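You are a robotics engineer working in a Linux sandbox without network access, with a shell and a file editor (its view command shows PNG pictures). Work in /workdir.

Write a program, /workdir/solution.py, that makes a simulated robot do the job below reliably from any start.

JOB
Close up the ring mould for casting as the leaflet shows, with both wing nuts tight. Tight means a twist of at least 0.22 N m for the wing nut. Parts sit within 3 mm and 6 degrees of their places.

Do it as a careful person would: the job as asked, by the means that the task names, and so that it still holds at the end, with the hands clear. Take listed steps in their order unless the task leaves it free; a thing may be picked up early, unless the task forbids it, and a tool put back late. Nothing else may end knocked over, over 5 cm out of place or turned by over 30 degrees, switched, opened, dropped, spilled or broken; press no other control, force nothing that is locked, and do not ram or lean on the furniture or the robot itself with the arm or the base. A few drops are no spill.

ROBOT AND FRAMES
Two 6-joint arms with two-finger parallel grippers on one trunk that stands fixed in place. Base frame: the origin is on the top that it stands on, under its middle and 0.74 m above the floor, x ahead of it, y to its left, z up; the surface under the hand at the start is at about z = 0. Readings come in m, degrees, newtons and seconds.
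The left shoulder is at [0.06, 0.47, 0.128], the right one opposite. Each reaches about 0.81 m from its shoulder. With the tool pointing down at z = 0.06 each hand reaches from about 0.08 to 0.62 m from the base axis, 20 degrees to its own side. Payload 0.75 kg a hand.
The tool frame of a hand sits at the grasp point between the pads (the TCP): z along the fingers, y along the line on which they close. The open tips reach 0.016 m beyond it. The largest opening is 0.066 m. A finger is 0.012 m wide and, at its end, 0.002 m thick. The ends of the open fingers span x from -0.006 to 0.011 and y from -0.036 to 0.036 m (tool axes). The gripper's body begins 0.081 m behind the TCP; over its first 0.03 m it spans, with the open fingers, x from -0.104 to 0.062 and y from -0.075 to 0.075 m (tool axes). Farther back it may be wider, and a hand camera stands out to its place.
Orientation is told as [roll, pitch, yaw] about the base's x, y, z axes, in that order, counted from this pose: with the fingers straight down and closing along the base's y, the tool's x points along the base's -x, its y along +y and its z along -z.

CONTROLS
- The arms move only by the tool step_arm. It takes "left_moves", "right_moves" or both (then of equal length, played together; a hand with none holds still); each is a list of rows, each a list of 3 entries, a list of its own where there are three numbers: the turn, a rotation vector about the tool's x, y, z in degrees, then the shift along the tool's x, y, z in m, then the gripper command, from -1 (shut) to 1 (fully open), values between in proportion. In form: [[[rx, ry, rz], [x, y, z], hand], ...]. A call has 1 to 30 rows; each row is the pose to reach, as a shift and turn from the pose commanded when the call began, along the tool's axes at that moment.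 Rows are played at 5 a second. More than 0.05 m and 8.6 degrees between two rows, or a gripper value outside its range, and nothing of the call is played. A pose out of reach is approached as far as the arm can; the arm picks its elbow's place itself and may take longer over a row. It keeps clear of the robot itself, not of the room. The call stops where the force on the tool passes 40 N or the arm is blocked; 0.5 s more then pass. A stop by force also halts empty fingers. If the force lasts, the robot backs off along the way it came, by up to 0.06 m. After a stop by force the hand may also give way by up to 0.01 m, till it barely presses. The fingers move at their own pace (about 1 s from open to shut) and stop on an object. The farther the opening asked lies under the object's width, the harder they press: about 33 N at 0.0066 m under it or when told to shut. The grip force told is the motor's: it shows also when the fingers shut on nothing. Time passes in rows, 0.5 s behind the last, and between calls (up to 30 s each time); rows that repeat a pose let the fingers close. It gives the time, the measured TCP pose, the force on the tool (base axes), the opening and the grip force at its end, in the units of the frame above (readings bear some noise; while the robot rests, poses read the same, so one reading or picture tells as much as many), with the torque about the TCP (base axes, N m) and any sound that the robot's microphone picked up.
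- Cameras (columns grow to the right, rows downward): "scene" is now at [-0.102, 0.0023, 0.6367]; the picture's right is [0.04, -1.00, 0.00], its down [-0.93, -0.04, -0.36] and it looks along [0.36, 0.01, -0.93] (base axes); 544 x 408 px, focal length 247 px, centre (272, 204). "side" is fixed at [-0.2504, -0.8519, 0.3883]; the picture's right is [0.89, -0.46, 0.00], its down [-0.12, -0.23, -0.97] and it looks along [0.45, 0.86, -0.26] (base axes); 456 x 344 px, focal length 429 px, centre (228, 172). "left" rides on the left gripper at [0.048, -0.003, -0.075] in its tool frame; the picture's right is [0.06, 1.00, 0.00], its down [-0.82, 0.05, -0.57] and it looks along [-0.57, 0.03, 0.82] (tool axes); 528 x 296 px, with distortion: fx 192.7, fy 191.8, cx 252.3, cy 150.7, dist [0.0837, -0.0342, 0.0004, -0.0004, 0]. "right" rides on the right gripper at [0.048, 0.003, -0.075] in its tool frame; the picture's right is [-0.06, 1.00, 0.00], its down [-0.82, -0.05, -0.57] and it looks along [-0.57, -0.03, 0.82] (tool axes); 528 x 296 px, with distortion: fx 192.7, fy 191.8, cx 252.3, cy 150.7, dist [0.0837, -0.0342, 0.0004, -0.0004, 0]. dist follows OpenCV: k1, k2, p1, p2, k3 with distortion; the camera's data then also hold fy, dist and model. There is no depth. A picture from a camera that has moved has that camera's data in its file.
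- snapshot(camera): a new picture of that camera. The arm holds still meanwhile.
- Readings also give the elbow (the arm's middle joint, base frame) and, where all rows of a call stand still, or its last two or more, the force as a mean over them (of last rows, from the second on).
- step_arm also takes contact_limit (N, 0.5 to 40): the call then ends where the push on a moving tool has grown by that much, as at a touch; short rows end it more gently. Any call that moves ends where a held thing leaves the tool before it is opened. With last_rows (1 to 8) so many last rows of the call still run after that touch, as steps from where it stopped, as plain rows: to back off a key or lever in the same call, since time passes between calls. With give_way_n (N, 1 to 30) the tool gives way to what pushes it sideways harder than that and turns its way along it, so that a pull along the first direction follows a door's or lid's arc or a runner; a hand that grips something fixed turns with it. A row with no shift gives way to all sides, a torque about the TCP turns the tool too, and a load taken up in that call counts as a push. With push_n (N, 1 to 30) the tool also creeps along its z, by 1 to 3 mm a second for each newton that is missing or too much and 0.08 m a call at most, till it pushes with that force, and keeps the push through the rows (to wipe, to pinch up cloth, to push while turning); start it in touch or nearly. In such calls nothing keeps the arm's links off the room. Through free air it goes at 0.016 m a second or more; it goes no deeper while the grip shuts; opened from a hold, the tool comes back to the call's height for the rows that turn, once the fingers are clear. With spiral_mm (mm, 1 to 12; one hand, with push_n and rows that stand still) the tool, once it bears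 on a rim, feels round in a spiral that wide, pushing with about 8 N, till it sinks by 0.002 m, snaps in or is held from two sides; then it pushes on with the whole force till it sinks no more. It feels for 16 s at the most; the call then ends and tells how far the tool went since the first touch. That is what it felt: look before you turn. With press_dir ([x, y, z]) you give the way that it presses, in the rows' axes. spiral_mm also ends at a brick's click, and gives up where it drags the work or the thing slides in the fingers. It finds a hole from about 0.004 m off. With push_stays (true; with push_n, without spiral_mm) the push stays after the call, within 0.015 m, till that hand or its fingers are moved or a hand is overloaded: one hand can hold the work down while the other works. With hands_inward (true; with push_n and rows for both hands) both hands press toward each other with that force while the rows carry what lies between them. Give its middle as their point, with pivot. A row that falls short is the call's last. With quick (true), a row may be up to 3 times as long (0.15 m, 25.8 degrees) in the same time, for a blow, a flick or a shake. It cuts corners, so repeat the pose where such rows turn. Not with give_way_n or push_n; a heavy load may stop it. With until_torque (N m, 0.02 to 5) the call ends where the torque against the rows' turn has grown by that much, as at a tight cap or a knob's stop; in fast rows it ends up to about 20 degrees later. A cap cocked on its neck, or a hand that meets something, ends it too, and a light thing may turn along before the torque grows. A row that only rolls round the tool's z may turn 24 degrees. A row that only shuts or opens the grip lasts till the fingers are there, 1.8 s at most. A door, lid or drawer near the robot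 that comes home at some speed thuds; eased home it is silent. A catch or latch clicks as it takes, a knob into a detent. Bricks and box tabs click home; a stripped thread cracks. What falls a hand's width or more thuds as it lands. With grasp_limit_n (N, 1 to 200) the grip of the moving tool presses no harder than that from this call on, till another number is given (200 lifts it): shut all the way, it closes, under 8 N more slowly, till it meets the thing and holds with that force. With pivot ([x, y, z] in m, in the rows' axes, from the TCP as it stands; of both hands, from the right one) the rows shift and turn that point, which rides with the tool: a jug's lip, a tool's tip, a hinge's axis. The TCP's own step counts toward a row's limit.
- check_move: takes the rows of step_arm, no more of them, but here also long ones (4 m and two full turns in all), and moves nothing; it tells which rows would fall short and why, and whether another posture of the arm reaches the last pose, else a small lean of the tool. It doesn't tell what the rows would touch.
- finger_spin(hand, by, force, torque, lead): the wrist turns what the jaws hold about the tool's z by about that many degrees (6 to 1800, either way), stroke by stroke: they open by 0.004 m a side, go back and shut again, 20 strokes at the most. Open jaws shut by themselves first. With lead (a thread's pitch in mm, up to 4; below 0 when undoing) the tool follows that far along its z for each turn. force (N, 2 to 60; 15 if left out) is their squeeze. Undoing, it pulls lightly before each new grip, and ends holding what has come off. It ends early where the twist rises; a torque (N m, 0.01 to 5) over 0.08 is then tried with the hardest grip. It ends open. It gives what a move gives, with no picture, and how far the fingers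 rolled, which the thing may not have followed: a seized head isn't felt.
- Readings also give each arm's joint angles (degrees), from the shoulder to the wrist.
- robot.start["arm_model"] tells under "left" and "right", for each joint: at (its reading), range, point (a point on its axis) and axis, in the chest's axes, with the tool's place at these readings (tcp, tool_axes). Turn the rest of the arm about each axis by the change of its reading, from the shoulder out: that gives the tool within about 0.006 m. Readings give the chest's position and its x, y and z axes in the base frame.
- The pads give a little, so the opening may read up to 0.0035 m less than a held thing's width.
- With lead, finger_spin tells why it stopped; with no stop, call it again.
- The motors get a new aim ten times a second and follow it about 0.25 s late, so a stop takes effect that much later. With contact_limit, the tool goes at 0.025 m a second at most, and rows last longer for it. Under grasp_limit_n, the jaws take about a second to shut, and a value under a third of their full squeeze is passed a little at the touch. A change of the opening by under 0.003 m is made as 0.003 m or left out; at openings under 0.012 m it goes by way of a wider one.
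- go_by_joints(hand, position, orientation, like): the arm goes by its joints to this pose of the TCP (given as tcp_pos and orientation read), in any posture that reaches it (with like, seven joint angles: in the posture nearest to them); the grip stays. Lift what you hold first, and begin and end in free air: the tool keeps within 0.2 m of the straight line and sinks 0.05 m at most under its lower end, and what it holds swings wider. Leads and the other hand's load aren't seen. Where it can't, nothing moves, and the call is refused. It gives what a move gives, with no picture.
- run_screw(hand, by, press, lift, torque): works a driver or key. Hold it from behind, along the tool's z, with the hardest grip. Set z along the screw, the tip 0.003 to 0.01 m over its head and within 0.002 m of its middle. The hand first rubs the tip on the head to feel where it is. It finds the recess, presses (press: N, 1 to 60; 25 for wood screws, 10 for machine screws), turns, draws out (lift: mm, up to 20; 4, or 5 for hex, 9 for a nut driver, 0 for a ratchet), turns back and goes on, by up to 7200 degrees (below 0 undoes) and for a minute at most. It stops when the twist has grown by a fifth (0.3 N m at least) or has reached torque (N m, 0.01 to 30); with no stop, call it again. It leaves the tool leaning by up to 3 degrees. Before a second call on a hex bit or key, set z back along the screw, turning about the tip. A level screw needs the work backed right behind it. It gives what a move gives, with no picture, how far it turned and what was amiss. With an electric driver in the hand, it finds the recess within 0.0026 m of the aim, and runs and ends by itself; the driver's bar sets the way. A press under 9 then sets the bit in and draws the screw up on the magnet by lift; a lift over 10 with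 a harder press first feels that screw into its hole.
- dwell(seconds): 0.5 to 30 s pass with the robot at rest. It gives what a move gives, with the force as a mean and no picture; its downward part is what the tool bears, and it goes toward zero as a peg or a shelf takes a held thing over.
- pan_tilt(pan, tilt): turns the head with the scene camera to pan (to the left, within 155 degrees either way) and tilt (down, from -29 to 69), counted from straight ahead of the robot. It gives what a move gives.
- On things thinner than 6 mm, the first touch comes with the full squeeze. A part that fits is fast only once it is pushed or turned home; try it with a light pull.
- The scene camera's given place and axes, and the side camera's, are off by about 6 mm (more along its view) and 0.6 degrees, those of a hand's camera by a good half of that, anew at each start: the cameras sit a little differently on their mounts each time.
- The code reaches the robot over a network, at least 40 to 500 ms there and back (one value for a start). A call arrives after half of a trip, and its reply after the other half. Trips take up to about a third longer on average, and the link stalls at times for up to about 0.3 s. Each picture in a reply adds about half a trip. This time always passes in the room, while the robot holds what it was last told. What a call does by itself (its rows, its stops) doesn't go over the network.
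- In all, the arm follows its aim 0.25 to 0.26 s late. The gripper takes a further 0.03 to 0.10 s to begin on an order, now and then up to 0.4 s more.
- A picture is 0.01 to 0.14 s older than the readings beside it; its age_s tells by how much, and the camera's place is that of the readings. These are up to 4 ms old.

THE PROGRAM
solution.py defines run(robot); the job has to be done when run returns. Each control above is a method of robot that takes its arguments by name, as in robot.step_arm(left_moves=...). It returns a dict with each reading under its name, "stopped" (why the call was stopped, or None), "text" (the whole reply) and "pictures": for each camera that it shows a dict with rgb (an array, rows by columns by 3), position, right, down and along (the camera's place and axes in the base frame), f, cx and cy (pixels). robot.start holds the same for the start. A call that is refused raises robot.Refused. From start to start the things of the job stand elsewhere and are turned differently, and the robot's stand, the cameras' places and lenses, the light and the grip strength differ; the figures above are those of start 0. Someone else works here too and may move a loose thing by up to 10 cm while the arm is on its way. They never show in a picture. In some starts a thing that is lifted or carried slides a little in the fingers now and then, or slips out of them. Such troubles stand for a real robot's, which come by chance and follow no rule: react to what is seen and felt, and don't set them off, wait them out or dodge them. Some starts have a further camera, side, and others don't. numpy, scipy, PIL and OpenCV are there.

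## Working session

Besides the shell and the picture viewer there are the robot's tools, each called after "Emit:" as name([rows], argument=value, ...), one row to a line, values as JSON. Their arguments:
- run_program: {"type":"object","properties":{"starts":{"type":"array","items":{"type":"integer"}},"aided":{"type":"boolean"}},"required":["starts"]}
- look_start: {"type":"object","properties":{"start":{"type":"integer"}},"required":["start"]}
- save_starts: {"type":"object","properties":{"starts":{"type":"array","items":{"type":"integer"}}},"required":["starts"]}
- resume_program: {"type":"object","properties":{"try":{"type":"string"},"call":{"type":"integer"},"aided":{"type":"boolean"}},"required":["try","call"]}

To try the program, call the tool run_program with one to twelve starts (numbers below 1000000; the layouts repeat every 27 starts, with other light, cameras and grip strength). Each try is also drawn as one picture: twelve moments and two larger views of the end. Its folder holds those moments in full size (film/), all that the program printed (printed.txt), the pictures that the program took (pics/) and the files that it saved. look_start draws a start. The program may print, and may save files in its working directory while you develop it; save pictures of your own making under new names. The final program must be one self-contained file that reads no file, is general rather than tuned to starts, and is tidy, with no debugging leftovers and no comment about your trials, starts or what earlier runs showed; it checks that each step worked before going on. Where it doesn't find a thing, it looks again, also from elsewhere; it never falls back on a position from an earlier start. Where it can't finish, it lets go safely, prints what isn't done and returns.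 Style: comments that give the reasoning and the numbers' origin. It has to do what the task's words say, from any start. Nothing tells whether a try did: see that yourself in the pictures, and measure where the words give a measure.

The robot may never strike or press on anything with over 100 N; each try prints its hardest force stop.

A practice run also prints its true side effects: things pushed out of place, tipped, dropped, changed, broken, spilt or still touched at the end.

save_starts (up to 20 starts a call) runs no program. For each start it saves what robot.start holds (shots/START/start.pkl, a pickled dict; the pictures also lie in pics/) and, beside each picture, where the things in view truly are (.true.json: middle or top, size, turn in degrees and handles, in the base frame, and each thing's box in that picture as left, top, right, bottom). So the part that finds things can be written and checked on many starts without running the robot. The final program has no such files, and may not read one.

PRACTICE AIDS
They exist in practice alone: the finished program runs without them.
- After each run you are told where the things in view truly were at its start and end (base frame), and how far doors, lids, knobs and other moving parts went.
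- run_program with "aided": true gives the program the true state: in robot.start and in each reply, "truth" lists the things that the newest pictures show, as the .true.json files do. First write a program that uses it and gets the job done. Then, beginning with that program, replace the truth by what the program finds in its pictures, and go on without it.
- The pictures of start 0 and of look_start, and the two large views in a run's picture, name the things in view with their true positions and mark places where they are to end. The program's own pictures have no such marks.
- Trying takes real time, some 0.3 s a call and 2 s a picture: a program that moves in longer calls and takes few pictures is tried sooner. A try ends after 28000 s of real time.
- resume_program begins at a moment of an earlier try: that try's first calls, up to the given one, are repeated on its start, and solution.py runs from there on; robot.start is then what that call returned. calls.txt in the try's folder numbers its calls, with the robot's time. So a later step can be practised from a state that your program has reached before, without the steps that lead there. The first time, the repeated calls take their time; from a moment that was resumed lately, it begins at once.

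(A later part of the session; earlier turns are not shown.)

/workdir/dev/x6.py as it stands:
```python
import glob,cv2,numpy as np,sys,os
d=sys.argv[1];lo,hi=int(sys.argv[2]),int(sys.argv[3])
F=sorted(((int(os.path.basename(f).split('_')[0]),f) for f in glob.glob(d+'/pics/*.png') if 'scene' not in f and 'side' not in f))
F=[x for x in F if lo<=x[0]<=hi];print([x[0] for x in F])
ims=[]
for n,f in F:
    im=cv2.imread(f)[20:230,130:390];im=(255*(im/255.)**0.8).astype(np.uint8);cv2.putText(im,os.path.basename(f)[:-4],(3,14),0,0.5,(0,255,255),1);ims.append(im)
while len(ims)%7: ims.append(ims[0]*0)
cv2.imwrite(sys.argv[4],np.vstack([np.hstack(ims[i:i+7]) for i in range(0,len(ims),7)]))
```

Emit:
run_program(starts=[5412,5423,5426,5406,5417,5409])

```text
start 5412: the program ran to its end; ended at 1116 s after 586 calls; force stops 0; side effects: none; picture: runs/054_start5412/film.png
truly, at the start (base frame, m): dowel pin middle [0.124, 0.213, 0.016], turned -52.0 degrees; dowel pin middle [0.283, 0.122, 0.016], turned 73.0 degrees; slot core middle [0.325, 0.089, 0.015], turned 132.0 degrees; slot core middle [0.264, -0.039, 0.015], turned 97.0 degrees; slot core middle [0.005, 0.228, 0.015], turned 17.0 degrees; slot core middle [0.102, 0.089, 0.015], turned -143.0 degrees; upper mould half middle [0.269, -0.313, 0.017], turned -17.0 degrees; pouring bush middle [0.029, 0.31, 0.02], turned -25.0 degrees; thick washer middle [0.078, -0.318, 0.003], turned 119.0 degrees; thick washer middle [0.115, -0.097, 0.003], turned 171.0 degrees; wing nut middle [0.259, -0.132, 0.011], turned 131.0 degrees; wing nut middle [0.134, -0.15, 0.011], turned 21.0 degrees; mould leaflet middle [0.49, 0.025, 0.133], turned -98.0 degrees; dowel holder middle [0.256, 0.27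, 0.008], turned -90.0 degrees; aluminium ingot middle [0.501, 0.345, 0.016], turned 3.0 degrees
truly, at the end (base frame, m): dowel pin middle [0.233, 0.079, 0.028], turned 109.0 degrees; dowel pin middle [0.159, -0.079, 0.028], turned -107.0 degrees; slot core middle [0.224, 0.035, 0.027], turned 90.0 degrees; slot core middle [0.224, -0.035, 0.027], turned 90.0 degrees; slot core middle [0.168, 0.035, 0.027], turned 90.0 degrees; slot core middle [0.168, -0.035, 0.027], turned 90.0 degrees; upper mould half middle [0.196, 0.0, 0.041], turned -90.0 degrees; pouring bush middle [0.196, -0.001, 0.064], turned -101.0 degrees; thick washer middle [0.196, 0.08, 0.038], turned -152.0 degrees; thick washer middle [0.196, -0.079, 0.038], turned -40.0 degrees; wing nut middle [0.196, -0.079, 0.051], turned -32.0 degrees; wing nut middle [0.196, 0.079, 0.052], turned 153.0 degrees; raw d-ring middle [0.303, -0.675, 0.027], turned -90.0 degrees; raw rectangle ring middle [0.26, -0.675, 0.025], turned -90.0 degrees; raw slider middle [0.217, -0.675, 0.026], turned -90.0 degrees; dowel holder middle [0.256, 0.27, 0.008], turned -90.0 degrees
The mould is closed and both wing nuts are tight.

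start 5423: the program ran to its end; ended at 1053 s after 550 calls; force stops 0; side effects: none; picture: runs/054_start5423/film.png
truly, at the start (base frame, m): dowel pin middle [0.002, 0.267, 0.016], turned -113.0 degrees; dowel pin middle [0.269, 0.181, 0.016], turned -153.0 degrees; slot core middle [0.1, 0.256, 0.015], turned -72.0 degrees; slot core middle [0.045, 0.106, 0.015], turned -168.0 degrees; slot core middle [0.269, 0.365, 0.015], turned 98.0 degrees; slot core middle [-0.064, 0.218, 0.015], turned -84.0 degrees; upper mould half middle [0.244, -0.343, 0.017], turned 12.0 degrees; pouring bush middle [0.234, 0.13, 0.02], turned -92.0 degrees; thick washer middle [0.028, -0.095, 0.003], turned -140.0 degrees; thick washer middle [0.028, -0.325, 0.003], turned -81.0 degrees; wing nut middle [0.007, -0.219, 0.011], turned 36.0 degrees; wing nut middle [0.306, -0.081, 0.011], turned 122.0 degrees; aluminium ingot middle [0.446, 0.42, 0.016], turned -2.0 degrees; aluminium ingot middle [0.451, 0.345, 0.016], turned 3.0 degrees; dowel holder middle [0.206, 0.27, 0.008], turned -90.0 degrees; raw d-ring middle [0.253, -0.675, 0.027], turned -90.0 degrees
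truly, at the end (base frame, m): dowel pin middle [0.183, 0.079, 0.028], turned -68.0 degrees; slot core middle [0.174, 0.035, 0.027], turned -90.0 degrees; slot core middle [0.118, -0.035, 0.027], turned -90.0 degrees; slot core middle [0.118, 0.035, 0.027], turned 90.0 degrees; slot core middle [0.174, -0.035, 0.027], turned 90.0 degrees; upper mould half middle [0.146, 0.0, 0.041], turned 90.0 degrees; pouring bush middle [0.146, 0.0, 0.064], turned 149.0 degrees; thick washer middle [0.147, -0.079, 0.038], turned -34.0 degrees; thick washer middle [0.146, 0.079, 0.038], turned 90.0 degrees; wing nut middle [0.146, -0.079, 0.052], turned -26.0 degrees; wing nut middle [0.146, 0.079, 0.051], turned -24.0 degrees; aluminium ingot middle [0.446, 0.42, 0.016], turned -2.0 degrees; raw d-ring middle [0.253, -0.675, 0.027], turned -90.0 degrees; raw rectangle ring middle [0.21, -0.675, 0.025], turned -90.0 degrees; dowel holder middle [0.206, 0.27, 0.008], turned -90.0 degrees; raw slider middle [0.167, -0.675, 0.026], turned -90.0 degrees
The mould is closed and both wing nuts are tight.

start 5426: the program ran to its end; ended at 1038 s after 589 calls; force stops 0; side effects: none; picture: runs/054_start5426/film.png
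truly, at the start (base frame, m): dowel pin middle [0.255, 0.348, 0.016], turned 179.0 degrees; slot core middle [0.188, 0.166, 0.015], turned -128.0 degrees; slot core middle [0.036, 0.132, 0.015], turned -154.0 degrees; slot core middle [-0.045, 0.216, 0.015], turned 103.0 degrees; slot core middle [0.239, 0.025, 0.015], turned -49.0 degrees; upper mould half middle [0.118, -0.253, 0.017], turned 103.0 degrees; pouring bush middle [-0.022, 0.131, 0.02], turned -55.0 degrees; thick washer middle [0.105, 0.21, 0.003], turned -25.0 degrees; thick washer middle [0.263, 0.123, 0.003], turned 101.0 degrees; wing nut middle [0.199, -0.079, 0.011], turned 54.0 degrees; wing nut middle [0.008, -0.238, 0.011], turned -119.0 degrees; mould leaflet middle [0.406, -0.048, 0.133], turned -92.0 degrees; dowel holder middle [0.206, 0.32, 0.008], turned -90.0 degrees; aluminium ingot middle [0.451, 0.395, 0.016], turned 3.0 degrees; aluminium ingot middle [0.446, 0.47, 0.016], turned -2.0 degrees
truly, at the end (base frame, m): dowel pin middle [0.183, 0.129, 0.028], turned -123.0 degrees; slot core middle [0.118, 0.015, 0.027], turned -90.0 degrees; slot core middle [0.174, 0.015, 0.027], turned 90.0 degrees; slot core middle [0.174, 0.085, 0.027], turned -90.0 degrees; slot core middle [0.118, 0.085, 0.027], turned -90.0 degrees; upper mould half middle [0.146, 0.05, 0.041], turned 90.0 degrees; pouring bush middle [0.146, 0.05, 0.064], turned -159.0 degrees; thick washer middle [0.146, 0.128, 0.038], turned 131.0 degrees; wing nut middle [0.146, 0.129, 0.052], turned -2.0 degrees; wing nut middle [0.146, -0.029, 0.052], turned 156.0 degrees; raw d-ring middle [0.253, -0.625, 0.027], turned -90.0 degrees; raw rectangle ring middle [0.21, -0.625, 0.025], turned -90.0 degrees; raw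 slider middle [0.167, -0.625, 0.026], turned -90.0 degrees; dowel holder middle [0.206, 0.32, 0.008], turned -90.0 degrees; aluminium ingot middle [0.446, 0.47, 0.016], turned -2.0 degrees; raw rectangle ring middle [0.124, -0.625, 0.025], turned -90.0 degrees
The mould is closed and both wing nuts are tight.

start 5406: the program ran to its end; ended at 1103 s after 586 calls; force stops 0; side effects: none; picture: runs/054_start5406/film.png
truly, at the start (base frame, m): dowel pin middle [0.382, 0.249, 0.016], turned -114.0 degrees; slot core middle [0.155, 0.319, 0.015], turned -47.0 degrees; slot core middle [0.313, 0.101, 0.015], turned 75.0 degrees; slot core middle [0.143, 0.207, 0.015], turned -170.0 degrees; slot core middle [0.325, -0.111, 0.015], turned -89.0 degrees; upper mould half middle [0.272, -0.247, 0.017], turned -96.0 degrees; pouring bush middle [0.312, 0.0, 0.02], turned -131.0 degrees; thick washer middle [0.097, 0.136, 0.003], turned 66.0 degrees; thick washer middle [0.089, -0.099, 0.003], turned -26.0 degrees; wing nut middle [0.146, -0.249, 0.011], turned -134.0 degrees; wing nut middle [0.025, -0.076, 0.011], turned -20.0 degrees; mould leaflet middle [0.496, -0.052, 0.133], turned -89.0 degrees; dowel holder middle [0.256, 0.27, 0.008], turned -90.0 degrees; aluminium ingot middle [0.501, 0.345, 0.016], turned 3.0 degrees; aluminium ingot middle [0.496, 0.42, 0.016], turned -2.0 degrees
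truly, at the end (base frame, m): dowel pin middle [0.233, 0.079, 0.028], turned 111.0 degrees; dowel pin middle [0.159, -0.079, 0.028], turned -50.0 degrees; slot core middle [0.168, 0.035, 0.027], turned -90.0 degrees; slot core middle [0.168, -0.035, 0.027], turned 90.0 degrees; slot core middle [0.224, 0.035, 0.027], turned -90.0 degrees; slot core middle [0.224, -0.035, 0.027], turned -90.0 degrees; upper mould half middle [0.196, -0.001, 0.041], turned 90.0 degrees; pouring bush middle [0.196, -0.001, 0.064], turned 79.0 degrees; thick washer middle [0.196, 0.08, 0.038], turned 154.0 degrees; thick washer middle [0.196, -0.08, 0.038], turned 19.0 degrees; wing nut middle [0.196, -0.079, 0.052], turned 150.0 degrees; wing nut middle [0.196, 0.079, 0.052], turned -171.0 degrees; raw rectangle ring middle [0.26, -0.675, 0.025], turned -90.0 degrees; raw d-ring middle [0.303, -0.675, 0.027], turned -90.0 degrees; raw slider middle [0.217, -0.675, 0.026], turned -90.0 degrees; dowel holder middle [0.256, 0.27, 0.008], turned -90.0 degrees
The mould is closed and both wing nuts are tight.

start 5417: the program ran to its end; ended at 1068 s after 623 calls; force stops 0; side effects: none; picture: runs/054_start5417/film.png
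truly, at the start (base frame, m): dowel pin middle [0.234, 0.175, 0.016], turned 67.0 degrees; dowel pin middle [-0.015, 0.148, 0.016], turned -9.0 degrees; slot core middle [0.3, 0.079, 0.015], turned -113.0 degrees; slot core middle [0.291, -0.013, 0.015], turned 67.0 degrees; slot core middle [-0.019, 0.236, 0.015], turned -72.0 degrees; slot core middle [-0.069, 0.08, 0.015], turned 81.0 degrees; upper mould half middle [0.198, -0.175, 0.017], turned 47.0 degrees; pouring bush middle [0.299, 0.162, 0.02], turned -163.0 degrees; thick washer middle [0.063, 0.216, 0.003], turned -58.0 degrees; thick washer middle [0.112, 0.271, 0.003], turned -93.0 degrees; wing nut middle [0.062, 0.101, 0.011], turned 15.0 degrees; wing nut middle [0.003, -0.316, 0.011], turned 138.0 degrees; mould leaflet middle [0.438, 0.018, 0.133], turned -92.0 degrees; dowel holder middle [0.206, 0.32, 0.008], turned -90.0 degrees; aluminium ingot middle [0.451, 0.395, 0.016], turned 3.0 degrees; aluminium ingot middle [0.446, 0.47, 0.016], turned -2.0 degrees
truly, at the end (base frame, m): dowel pin middle [0.183, 0.129, 0.028], turned -98.0 degrees; dowel pin middle [0.109, -0.029, 0.028], turned -173.0 degrees; slot core middle [0.118, 0.085, 0.027], turned -90.0 degrees; slot core middle [0.174, 0.015, 0.027], turned 90.0 degrees; slot core middle [0.174, 0.085, 0.027], turned 90.0 degrees; slot core middle [0.118, 0.015, 0.027], turned -90.0 degrees; upper mould half middle [0.146, 0.05, 0.041], turned 90.0 degrees; pouring bush middle [0.146, 0.05, 0.064], turned -118.0 degrees; thick washer middle [0.146, 0.128, 0.038], turned -28.0 degrees; thick washer middle [0.146, -0.03, 0.038], turned 43.0 degrees; wing nut middle [0.146, 0.129, 0.052], turned -175.0 degrees; wing nut middle [0.146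, -0.029, 0.052], turned -25.0 degrees; raw d-ring middle [0.253, -0.625, 0.027], turned -90.0 degrees; raw rectangle ring middle [0.21, -0.625, 0.025], turned -90.0 degrees; raw slider middle [0.167, -0.625, 0.026], turned -90.0 degrees; dowel holder middle [0.206, 0.32, 0.008], turned -90.0 degrees
The mould is closed and both wing nuts are tight.

start 5409: the program ran to its end; ended at 877 s after 530 calls; force stops 0; side effects: none; picture: runs/054_start5409/film.png
truly, at the start (base frame, m): dowel pin middle [0.049, 0.141, 0.016], turned -43.0 degrees; dowel pin middle [0.195, 0.259, 0.016], turned 125.0 degrees; slot core middle [0.344, 0.188, 0.015], turned -122.0 degrees; slot core middle [0.169, 0.213, 0.015], turned -154.0 degrees; slot core middle [0.41, 0.278, 0.015], turned -152.0 degrees; slot core middle [0.353, 0.103, 0.015], turned 110.0 degrees; upper mould half middle [0.23, -0.233, 0.017], turned -126.0 degrees; pouring bush middle [0.263, 0.188, 0.02], turned 22.0 degrees; thick washer middle [0.049, 0.095, 0.003], turned -72.0 degrees; thick washer middle [0.341, -0.011, 0.003], turned 49.0 degrees; wing nut middle [0.112, -0.007, 0.011], turned -133.0 degrees; wing nut middle [-0.002, -0.138, 0.011], turned 137.0 degrees; mould leaflet middle [0.493, 0.011, 0.133], turned -87.0 degrees; dowel holder middle [0.256, 0.32, 0.008], turned -90.0 degrees; aluminium ingot middle [0.501, 0.395, 0.016], turned 3.0 degrees; aluminium ingot middle [0.496, 0.47, 0.016], turned -2.0 degrees
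truly, at the end (base frame, m): dowel pin middle [0.159, -0.029, 0.028], turned 32.0 degrees; dowel pin middle [0.233, 0.129, 0.028], turned 96.0 degrees; slot core middle [0.168, 0.085, 0.027], turned -90.0 degrees; slot core middle [0.224, 0.085, 0.027], turned -90.0 degrees; slot core middle [0.168, 0.015, 0.027], turned 90.0 degrees; slot core middle [0.224, 0.015, 0.027], turned 90.0 degrees; upper mould half middle [0.196, 0.05, 0.041], turned -90.0 degrees; pouring bush middle [0.196, 0.05, 0.064], turned -38.0 degrees; thick washer middle [0.196, 0.128, 0.038], turned -88.0 degrees; thick washer middle [0.195, -0.029, 0.038], turned -131.0 degrees; wing nut middle [0.196, 0.129, 0.052], turned 13.0 degrees; wing nut middle [0.196, -0.029, 0.052], turned 153.0 degrees; raw rectangle ring middle [0.26, -0.625, 0.025], turned -90.0 degrees; raw d-ring middle [0.303, -0.625, 0.027], turned -90.0 degrees; raw slider middle [0.217, -0.625, 0.026], turned -90.0 degrees; dowel holder middle [0.256, 0.32, 0.008], turned -90.0 degrees
The mould is closed and both wing nuts are tight.
```

```bash
cd /workdir && cat > dev/x16.py <<'E'
import glob,cv2,numpy as np,sys,os
rows=[]
for d in sorted(glob.glob('runs/%s_*'%sys.argv[1])):
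    F=sorted(((int(os.path.basename(f).split('_')[0]),f) for f in glob.glob(d+'/pics/*.png') if 'scene' not in f and 'side' not in f))
    ims=[]
    for n,f in F[-4:]:
        im=cv2.imread(f)[0:220,120:400];im=cv2.resize((255*(im/255.)**0.8).astype(np.uint8),None,fx=1.3,fy=1.3);cv2.putText(im,d[-4:]+' '+os.path.basename(f)[:-4],(3,14),0,0.5,(0,255,255),1);ims.append(im)
    rows.append(np.hstack(ims))
cv2.imwrite(sys.argv[2],np.vstack(rows))
E
python3 dev/x16.py 054 v/x16.png; cmp solution.py keep/final_v4.py && echo same
```

```text
same
```

View /workdir/v/x16.png

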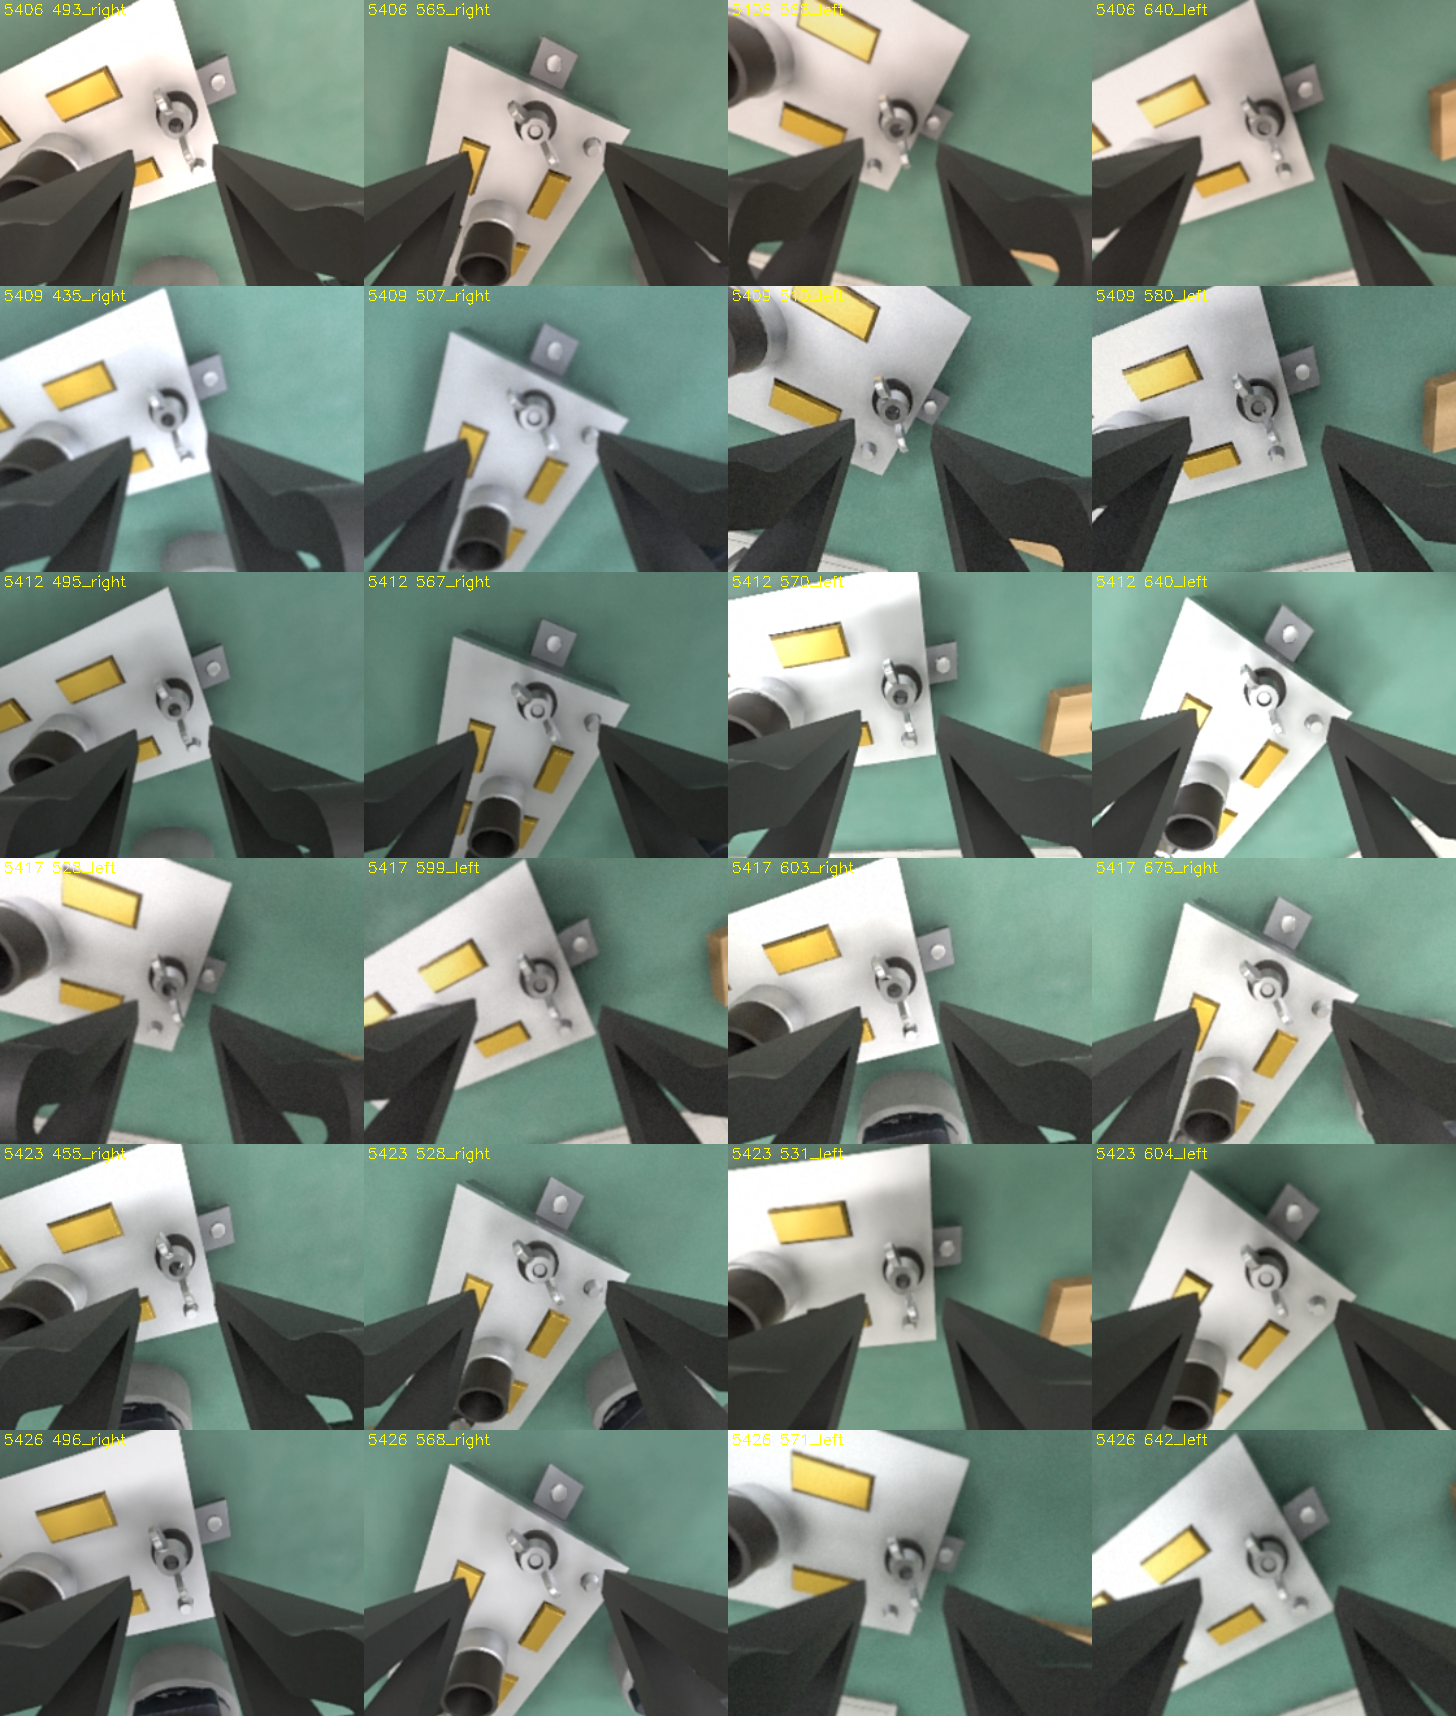

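Emit:
run_program(starts=[5413,5415,5418,5424,5410,5432])

```text
start 5413: the program ran to its end; ended at 1082 s after 612 calls; force stops 0; side effects: none; picture: runs/055_start5413/film.png
truly, at the start (base frame, m): dowel pin middle [0.057, 0.265, 0.016], turned -166.0 degrees; dowel pin middle [0.052, 0.237, 0.016], turned -120.0 degrees; slot core middle [0.316, 0.435, 0.015], turned -156.0 degrees; slot core middle [0.117, 0.305, 0.015], turned 15.0 degrees; slot core middle [0.0, 0.241, 0.015], turned -111.0 degrees; slot core middle [0.039, 0.108, 0.015], turned -93.0 degrees; upper mould half middle [0.304, -0.325, 0.017], turned 152.0 degrees; pouring bush middle [0.25, 0.21, 0.02], turned -90.0 degrees; thick washer middle [0.152, -0.241, 0.003], turned -11.0 degrees; thick washer middle [0.128, 0.212, 0.003], turned 87.0 degrees; wing nut middle [0.173, -0.13, 0.011], turned 47.0 degrees; wing nut middle [-0.019, -0.311, 0.011], turned -93.0 degrees; raw d-ring middle [0.253, -0.625, 0.027], turned -90.0 degrees; aluminium ingot middle [0.446, 0.47, 0.016], turned -2.0 degrees; aluminium ingot middle [0.451, 0.395, 0.016], turned 3.0 degrees; raw rectangle ring middle [0.21, -0.625, 0.025], turned -90.0 degrees
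truly, at the end (base frame, m): dowel pin middle [0.109, -0.029, 0.028], turned -13.0 degrees; dowel pin middle [0.183, 0.129, 0.028], turned 13.0 degrees; slot core middle [0.174, 0.015, 0.027], turned -90.0 degrees; slot core middle [0.118, 0.085, 0.027], turned 90.0 degrees; slot core middle [0.174, 0.085, 0.027], turned -90.0 degrees; slot core middle [0.118, 0.015, 0.027], turned -90.0 degrees; upper mould half middle [0.147, 0.051, 0.041], turned 90.0 degrees; pouring bush middle [0.146, 0.05, 0.064], turned -15.0 degrees; thick washer middle [0.146, -0.028, 0.038], turned -161.0 degrees; thick washer middle [0.146, 0.129, 0.038], turned -166.0 degrees; wing nut middle [0.146, -0.029, 0.052], turned -21.0 degrees; wing nut middle [0.146, 0.129, 0.052], turned 1.0 degrees; raw d-ring middle [0.253, -0.625, 0.027], turned -90.0 degrees; raw rectangle ring middle [0.21, -0.625, 0.025], turned -90.0 degrees; raw slider middle [0.167, -0.625, 0.026], turned -90.0 degrees; dowel holder middle [0.206, 0.32, 0.008], turned -90.0 degrees
The mould is closed and both wing nuts are tight.

start 5415: the program ran to its end; ended at 1140 s after 621 calls; force stops 0; side effects: none; picture: runs/055_start5415/film.png
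truly, at the start (base frame, m): dowel pin middle [0.206, 0.165, 0.016], turned 108.0 degrees; dowel pin middle [0.33, 0.358, 0.016], turned 99.0 degrees; slot core middle [0.361, 0.128, 0.015], turned -140.0 degrees; slot core middle [0.108, 0.19, 0.015], turned 19.0 degrees; slot core middle [0.156, 0.116, 0.015], turned -90.0 degrees; slot core middle [0.01, 0.178, 0.015], turned 165.0 degrees; upper mould half middle [0.234, -0.376, 0.017], turned -58.0 degrees; pouring bush middle [0.178, 0.328, 0.02], turned -58.0 degrees; thick washer middle [0.102, 0.034, 0.003], turned -127.0 degrees; thick washer middle [0.276, -0.181, 0.003], turned 91.0 degrees; wing nut middle [0.293, -0.085, 0.011], turned -48.0 degrees; wing nut middle [0.121, -0.207, 0.011], turned 133.0 degrees; mould leaflet middle [0.514, -0.007, 0.133], turned -91.0 degrees; dowel holder middle [0.256, 0.27, 0.008], turned -90.0 degrees; aluminium ingot middle [0.501, 0.345, 0.016], turned 3.0 degrees
truly, at the end (base frame, m): dowel pin middle [0.159, -0.079, 0.028], turned -164.0 degrees; dowel pin middle [0.233, 0.079, 0.028], turned 114.0 degrees; slot core middle [0.168, -0.035, 0.027], turned -90.0 degrees; slot core middle [0.224, 0.035, 0.027], turned 90.0 degrees; slot core middle [0.224, -0.035, 0.027], turned -90.0 degrees; slot core middle [0.168, 0.035, 0.027], turned -90.0 degrees; upper mould half middle [0.196, 0.0, 0.041], turned 90.0 degrees; pouring bush middle [0.196, 0.0, 0.064], turned 31.0 degrees; thick washer middle [0.196, 0.08, 0.038], turned 84.0 degrees; thick washer middle [0.197, -0.079, 0.038], turned -74.0 degrees; wing nut middle [0.196, 0.079, 0.052], turned -28.0 degrees; wing nut middle [0.196, -0.079, 0.052], turned -31.0 degrees; raw rectangle ring middle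 [0.26, -0.675, 0.025], turned -90.0 degrees; raw d-ring middle [0.303, -0.675, 0.027], turned -90.0 degrees; raw slider middle [0.217, -0.675, 0.026], turned -90.0 degrees; dowel holder middle [0.256, 0.27, 0.008], turned -90.0 degrees
The mould is closed and both wing nuts are tight.

start 5418: the program ran to its end; ended at 1069 s after 592 calls; force stops 0; side effects: none; picture: runs/055_start5418/film.png
truly, at the start (base frame, m): dowel pin middle [0.251, 0.398, 0.016], turned -72.0 degrees; dowel pin middle [0.277, -0.109, 0.016], turned 133.0 degrees; slot core middle [0.099, 0.207, 0.015], turned 164.0 degrees; slot core middle [0.286, -0.033, 0.015], turned 104.0 degrees; slot core middle [0.026, 0.234, 0.015], turned 12.0 degrees; slot core middle [0.152, 0.338, 0.015], turned -167.0 degrees; upper mould half middle [0.267, -0.269, 0.017], turned -63.0 degrees; pouring bush middle [0.168, 0.211, 0.02], turned -145.0 degrees; thick washer middle [0.103, 0.001, 0.003], turned -63.0 degrees; thick washer middle [0.091, -0.176, 0.003], turned 44.0 degrees; wing nut middle [0.318, 0.075, 0.011], turned 24.0 degrees; wing nut middle [0.023, -0.259, 0.011], turned 16.0 degrees; mould leaflet middle [0.487, 0.04, 0.133], turned -91.0 degrees; dowel holder middle [0.256, 0.27, 0.008], turned -90.0 degrees; aluminium ingot middle [0.501, 0.345, 0.016], turned 3.0 degrees; aluminium ingot middle [0.496, 0.42, 0.016], turned -2.0 degrees
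truly, at the end (base frame, m): dowel pin middle [0.233, 0.079, 0.028], turned 169.0 degrees; dowel pin middle [0.159, -0.079, 0.028], turned -16.0 degrees; slot core middle [0.224, 0.035, 0.027], turned -90.0 degrees; slot core middle [0.224, -0.035, 0.027], turned -90.0 degrees; slot core middle [0.168, 0.035, 0.027], turned 90.0 degrees; slot core middle [0.168, -0.035, 0.027], turned -90.0 degrees; upper mould half middle [0.196, -0.001, 0.041], turned -90.0 degrees; pouring bush middle [0.196, -0.001, 0.064], turned 35.0 degrees; thick washer middle [0.197, 0.079, 0.038], turned 146.0 degrees; thick washer middle [0.196, -0.078, 0.038], turned -136.0 degrees; wing nut middle [0.196, 0.079, 0.052], turned 10.0 degrees; wing nut middle [0.196, -0.079, 0.052], turned 150.0 degrees; raw rectangle ring middle [0.26, -0.675, 0.025], turned -90.0 degrees; raw d-ring middle [0.303, -0.675, 0.027], turned -90.0 degrees; raw slider middle [0.217, -0.675, 0.026], turned -90.0 degrees; dowel holder middle [0.256, 0.27, 0.008], turned -90.0 degrees
The mould is closed and both wing nuts are tight.

start 5424: the program ran to its end; ended at 1176 s after 608 calls; force stops 0; side effects: none; picture: runs/055_start5424/film.png
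truly, at the start (base frame, m): dowel pin middle [0.112, 0.056, 0.016], turned -37.0 degrees; slot core middle [0.286, 0.08, 0.015], turned -180.0 degrees; slot core middle [0.262, -0.011, 0.015], turned -74.0 degrees; slot core middle [0.124, 0.278, 0.015], turned 72.0 degrees; slot core middle [0.211, -0.258, 0.015], turned -44.0 degrees; upper mould half middle [0.383, -0.424, 0.017], turned -42.0 degrees; pouring bush middle [0.301, -0.15, 0.02], turned -110.0 degrees; thick washer middle [0.014, -0.098, 0.003], turned -176.0 degrees; thick washer middle [0.12, -0.149, 0.003], turned -148.0 degrees; wing nut middle [0.12, -0.325, 0.011], turned 126.0 degrees; wing nut middle [0.233, -0.326, 0.011], turned 80.0 degrees; aluminium ingot middle [0.496, 0.37, 0.016], turned -2.0 degrees; aluminium ingot middle [0.501, 0.295, 0.016], turned 3.0 degrees; dowel holder middle [0.256, 0.22, 0.008], turned -90.0 degrees; mould leaflet middle [0.466, -0.039, 0.133], turned -88.0 degrees
truly, at the end (base frame, m): dowel pin middle [0.233, 0.029, 0.028], turned -22.0 degrees; slot core middle [0.168, -0.015, 0.027], turned -90.0 degrees; slot core middle [0.168, -0.085, 0.027], turned 90.0 degrees; slot core middle [0.224, -0.015, 0.027], turned 90.0 degrees; slot core middle [0.224, -0.085, 0.027], turned -90.0 degrees; upper mould half middle [0.196, -0.05, 0.041], turned -90.0 degrees; pouring bush middle [0.196, -0.05, 0.064], turned -80.0 degrees; thick washer middle [0.196, 0.028, 0.038], turned -56.0 degrees; thick washer middle [0.196, -0.128, 0.038], turned -178.0 degrees; wing nut middle [0.196, 0.029, 0.052], turned -31.0 degrees; wing nut middle [0.196, -0.129, 0.051], turned -40.0 degrees; raw rectangle ring middle [0.26, -0.725, 0.025], turned -90.0 degrees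; raw d-ring middle [0.303, -0.725, 0.027], turned -90.0 degrees; raw slider middle [0.217, -0.725, 0.026], turned -90.0 degrees; dowel holder middle [0.256, 0.22, 0.008], turned -90.0 degrees; aluminium ingot middle [0.496, 0.37, 0.016], turned -2.0 degrees
The mould is closed and both wing nuts are tight.

start 5410: the program ran to its end; ended at 938 s after 379 calls; force stops 0; side effects: none; picture: runs/055_start5410/film.png
truly, at the start (base frame, m): dowel pin middle [0.111, 0.188, 0.016], turned -47.0 degrees; dowel pin middle [0.156, 0.19, 0.016], turned 155.0 degrees; slot core middle [0.236, 0.12, 0.015], turned -162.0 degrees; slot core middle [0.283, 0.4, 0.015], turned -44.0 degrees; slot core middle [0.342, 0.293, 0.015], turned -93.0 degrees; slot core middle [0.063, 0.3, 0.015], turned 21.0 degrees; upper mould half middle [0.284, -0.378, 0.017], turned 74.0 degrees; pouring bush middle [0.339, 0.128, 0.02], turned 86.0 degrees; thick washer middle [0.296, -0.061, 0.003], turned -176.0 degrees; thick washer middle [0.304, 0.056, 0.003], turned -40.0 degrees; wing nut middle [0.09, -0.126, 0.011], turned -31.0 degrees; wing nut middle [0.089, -0.197, 0.011], turned -71.0 degrees; mould leaflet middle [0.494, -0.002, 0.133], turned -86.0 degrees; dowel holder middle [0.256, 0.27, 0.008], turned -90.0 degrees; aluminium ingot middle [0.501, 0.345, 0.016], turned 3.0 degrees; aluminium ingot middle [0.496, 0.42, 0.016], turned -2.0 degrees
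truly, at the end (base frame, m): dowel pin middle [0.233, 0.079, 0.028], turned 155.0 degrees; slot core middle [0.219, 0.123, 0.013], turned -170.0 degrees; slot core middle [0.168, 0.035, 0.027], turned -90.0 degrees; slot core middle [0.224, 0.035, 0.027], turned 90.0 degrees; slot core middle [0.224, -0.035, 0.027], turned 90.0 degrees; upper mould half middle [0.284, -0.378, 0.017], turned 74.0 degrees; pouring bush middle [0.339, 0.128, 0.02], turned 86.0 degrees; thick washer middle [0.296, -0.061, 0.003], turned -176.0 degrees; thick washer middle [0.304, 0.056, 0.003], turned -40.0 degrees; wing nut middle [0.09, -0.126, 0.011], turned -31.0 degrees; wing nut middle [0.089, -0.197, 0.011], turned -71.0 degrees; raw rectangle ring middle [0.26, -0.675, 0.025], turned -90.0 degrees; raw d-ring middle [0.303, -0.675, 0.027], turned -90.0 degrees; raw slider middle [0.217, -0.675, 0.026], turned -90.0 degrees; dowel holder middle [0.256, 0.27, 0.008], turned -90.0 degrees; raw rectangle ring middle [0.174, -0.675, 0.025], turned -90.0 degrees
Stopped: no hand can take a slot core to its seat.
Not done: 1 x upper half not fitted, 1 x slot core not fitted, 1 x pouring bush not fitted, 2 x wing nut not fitted, 2 x washer not fitted, 2 x wing nut not tight.

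start 5432: the program ran to its end; ended at 1059 s after 608 calls; force stops 0; side effects: none; picture: runs/055_start5432/film.png
truly, at the start (base frame, m): dowel pin middle [0.046, 0.223, 0.016], turned 64.0 degrees; slot core middle [0.3, 0.321, 0.015], turned -61.0 degrees; slot core middle [0.114, 0.162, 0.015], turned 177.0 degrees; slot core middle [-0.048, 0.11, 0.015], turned 115.0 degrees; slot core middle [0.212, 0.174, 0.015], turned -97.0 degrees; upper mould half middle [0.252, -0.327, 0.017], turned 119.0 degrees; pouring bush middle [0.211, 0.443, 0.02], turned 4.0 degrees; thick washer middle [0.087, -0.267, 0.003], turned 66.0 degrees; thick washer middle [0.073, 0.084, 0.003], turned -129.0 degrees; wing nut middle [-0.043, -0.1, 0.011], turned 173.0 degrees; wing nut middle [0.195, -0.113, 0.011], turned 11.0 degrees; mould leaflet middle [0.381, 0.021, 0.133], turned -91.0 degrees; aluminium ingot middle [0.451, 0.395, 0.016], turned 3.0 degrees; aluminium ingot middle [0.446, 0.47, 0.016], turned -2.0 degrees; dowel holder middle [0.206, 0.32, 0.008], turned -90.0 degrees
truly, at the end (base frame, m): dowel pin middle [0.183, 0.129, 0.028], turned -101.0 degrees; dowel pin middle [0.109, -0.029, 0.028], turned 33.0 degrees; slot core middle [0.174, 0.015, 0.027], turned 90.0 degrees; slot core middle [0.118, 0.015, 0.027], turned -90.0 degrees; slot core middle [0.118, 0.085, 0.027], turned -90.0 degrees; slot core middle [0.174, 0.085, 0.027], turned -90.0 degrees; upper mould half middle [0.146, 0.051, 0.041], turned 90.0 degrees; pouring bush middle [0.146, 0.05, 0.064], turned 50.0 degrees; thick washer middle [0.145, -0.029, 0.038], turned -9.0 degrees; thick washer middle [0.146, 0.129, 0.038], turned 64.0 degrees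; wing nut middle [0.146, 0.129, 0.052], turned -178.0 degrees; wing nut middle [0.146, -0.029, 0.052], turned -18.0 degrees; raw d-ring middle [0.253, -0.625, 0.027], turned -90.0 degrees; raw rectangle ring middle [0.21, -0.625, 0.025], turned -90.0 degrees; raw slider middle [0.167, -0.625, 0.026], turned -90.0 degrees; dowel holder middle [0.206, 0.32, 0.008], turned -90.0 degrees
The mould is closed and both wing nuts are tight.
```

```bash
cd /workdir && python3 dev/x16.py 055 v/x16.png; python3 dev/x6.py runs/055_start5410 0 330 v/x17.png; for d in runs/054_* runs/055_*; do echo $d $(grep go_by_joints $d/calls.txt | awk '{printf "%s@%s ", $1, $2}'); done
```

```text
[0, 0, 14, 17, 19, 23, 29, 31, 34, 38, 42, 48, 54, 60, 68, 75, 80, 83, 90, 94, 110, 113, 120, 125, 136, 156, 161, 169, 173, 187, 189, 197, 200, 214, 216, 224, 229, 231, 234, 238, 243, 246, 253, 259, 262, 265, 269, 273, 277, 281, 284, 286, 290, 292, 295, 297, 299, 302, 304, 307, 309, 311, 319, 322]
runs/054_start5406 1@1.4 4@8.0 511@950.3 584@1098.1
runs/054_start5409 1@1.1 4@7.5 458@741.6 528@873.0
runs/054_start5412 1@1.2 4@7.6 513@962.5 584@1111.1
runs/054_start5417 1@1.2 4@8.6 247@426.3 548@926.5 621@1063.0
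runs/054_start5423 1@1.3 4@5.9 475@894.7 548@1047.6
runs/054_start5426 1@1.2 4@9.1 259@473.7 516@893.0 587@1033.4
runs/055_start5410 1@1.3 4@7.7 193@354.3
runs/055_start5413 1@1.3 3@3.8 257@438.6 538@940.5 610@1078.2
runs/055_start5415 1@1.2 4@7.7 118@271.4 460@818.9 547@990.9 619@1134.5
runs/055_start5418 1@1.4 4@7.5 516@924.0 590@1064.4
runs/055_start5424 1@1.5 4@7.4 115@270.9 117@274.0 119@277.0 121@280.0 123@283.0 127@290.2 534@1021.9 606@1170.2
runs/055_start5432 1@1.3 4@8.6 535@920.2 606@1054.6
```

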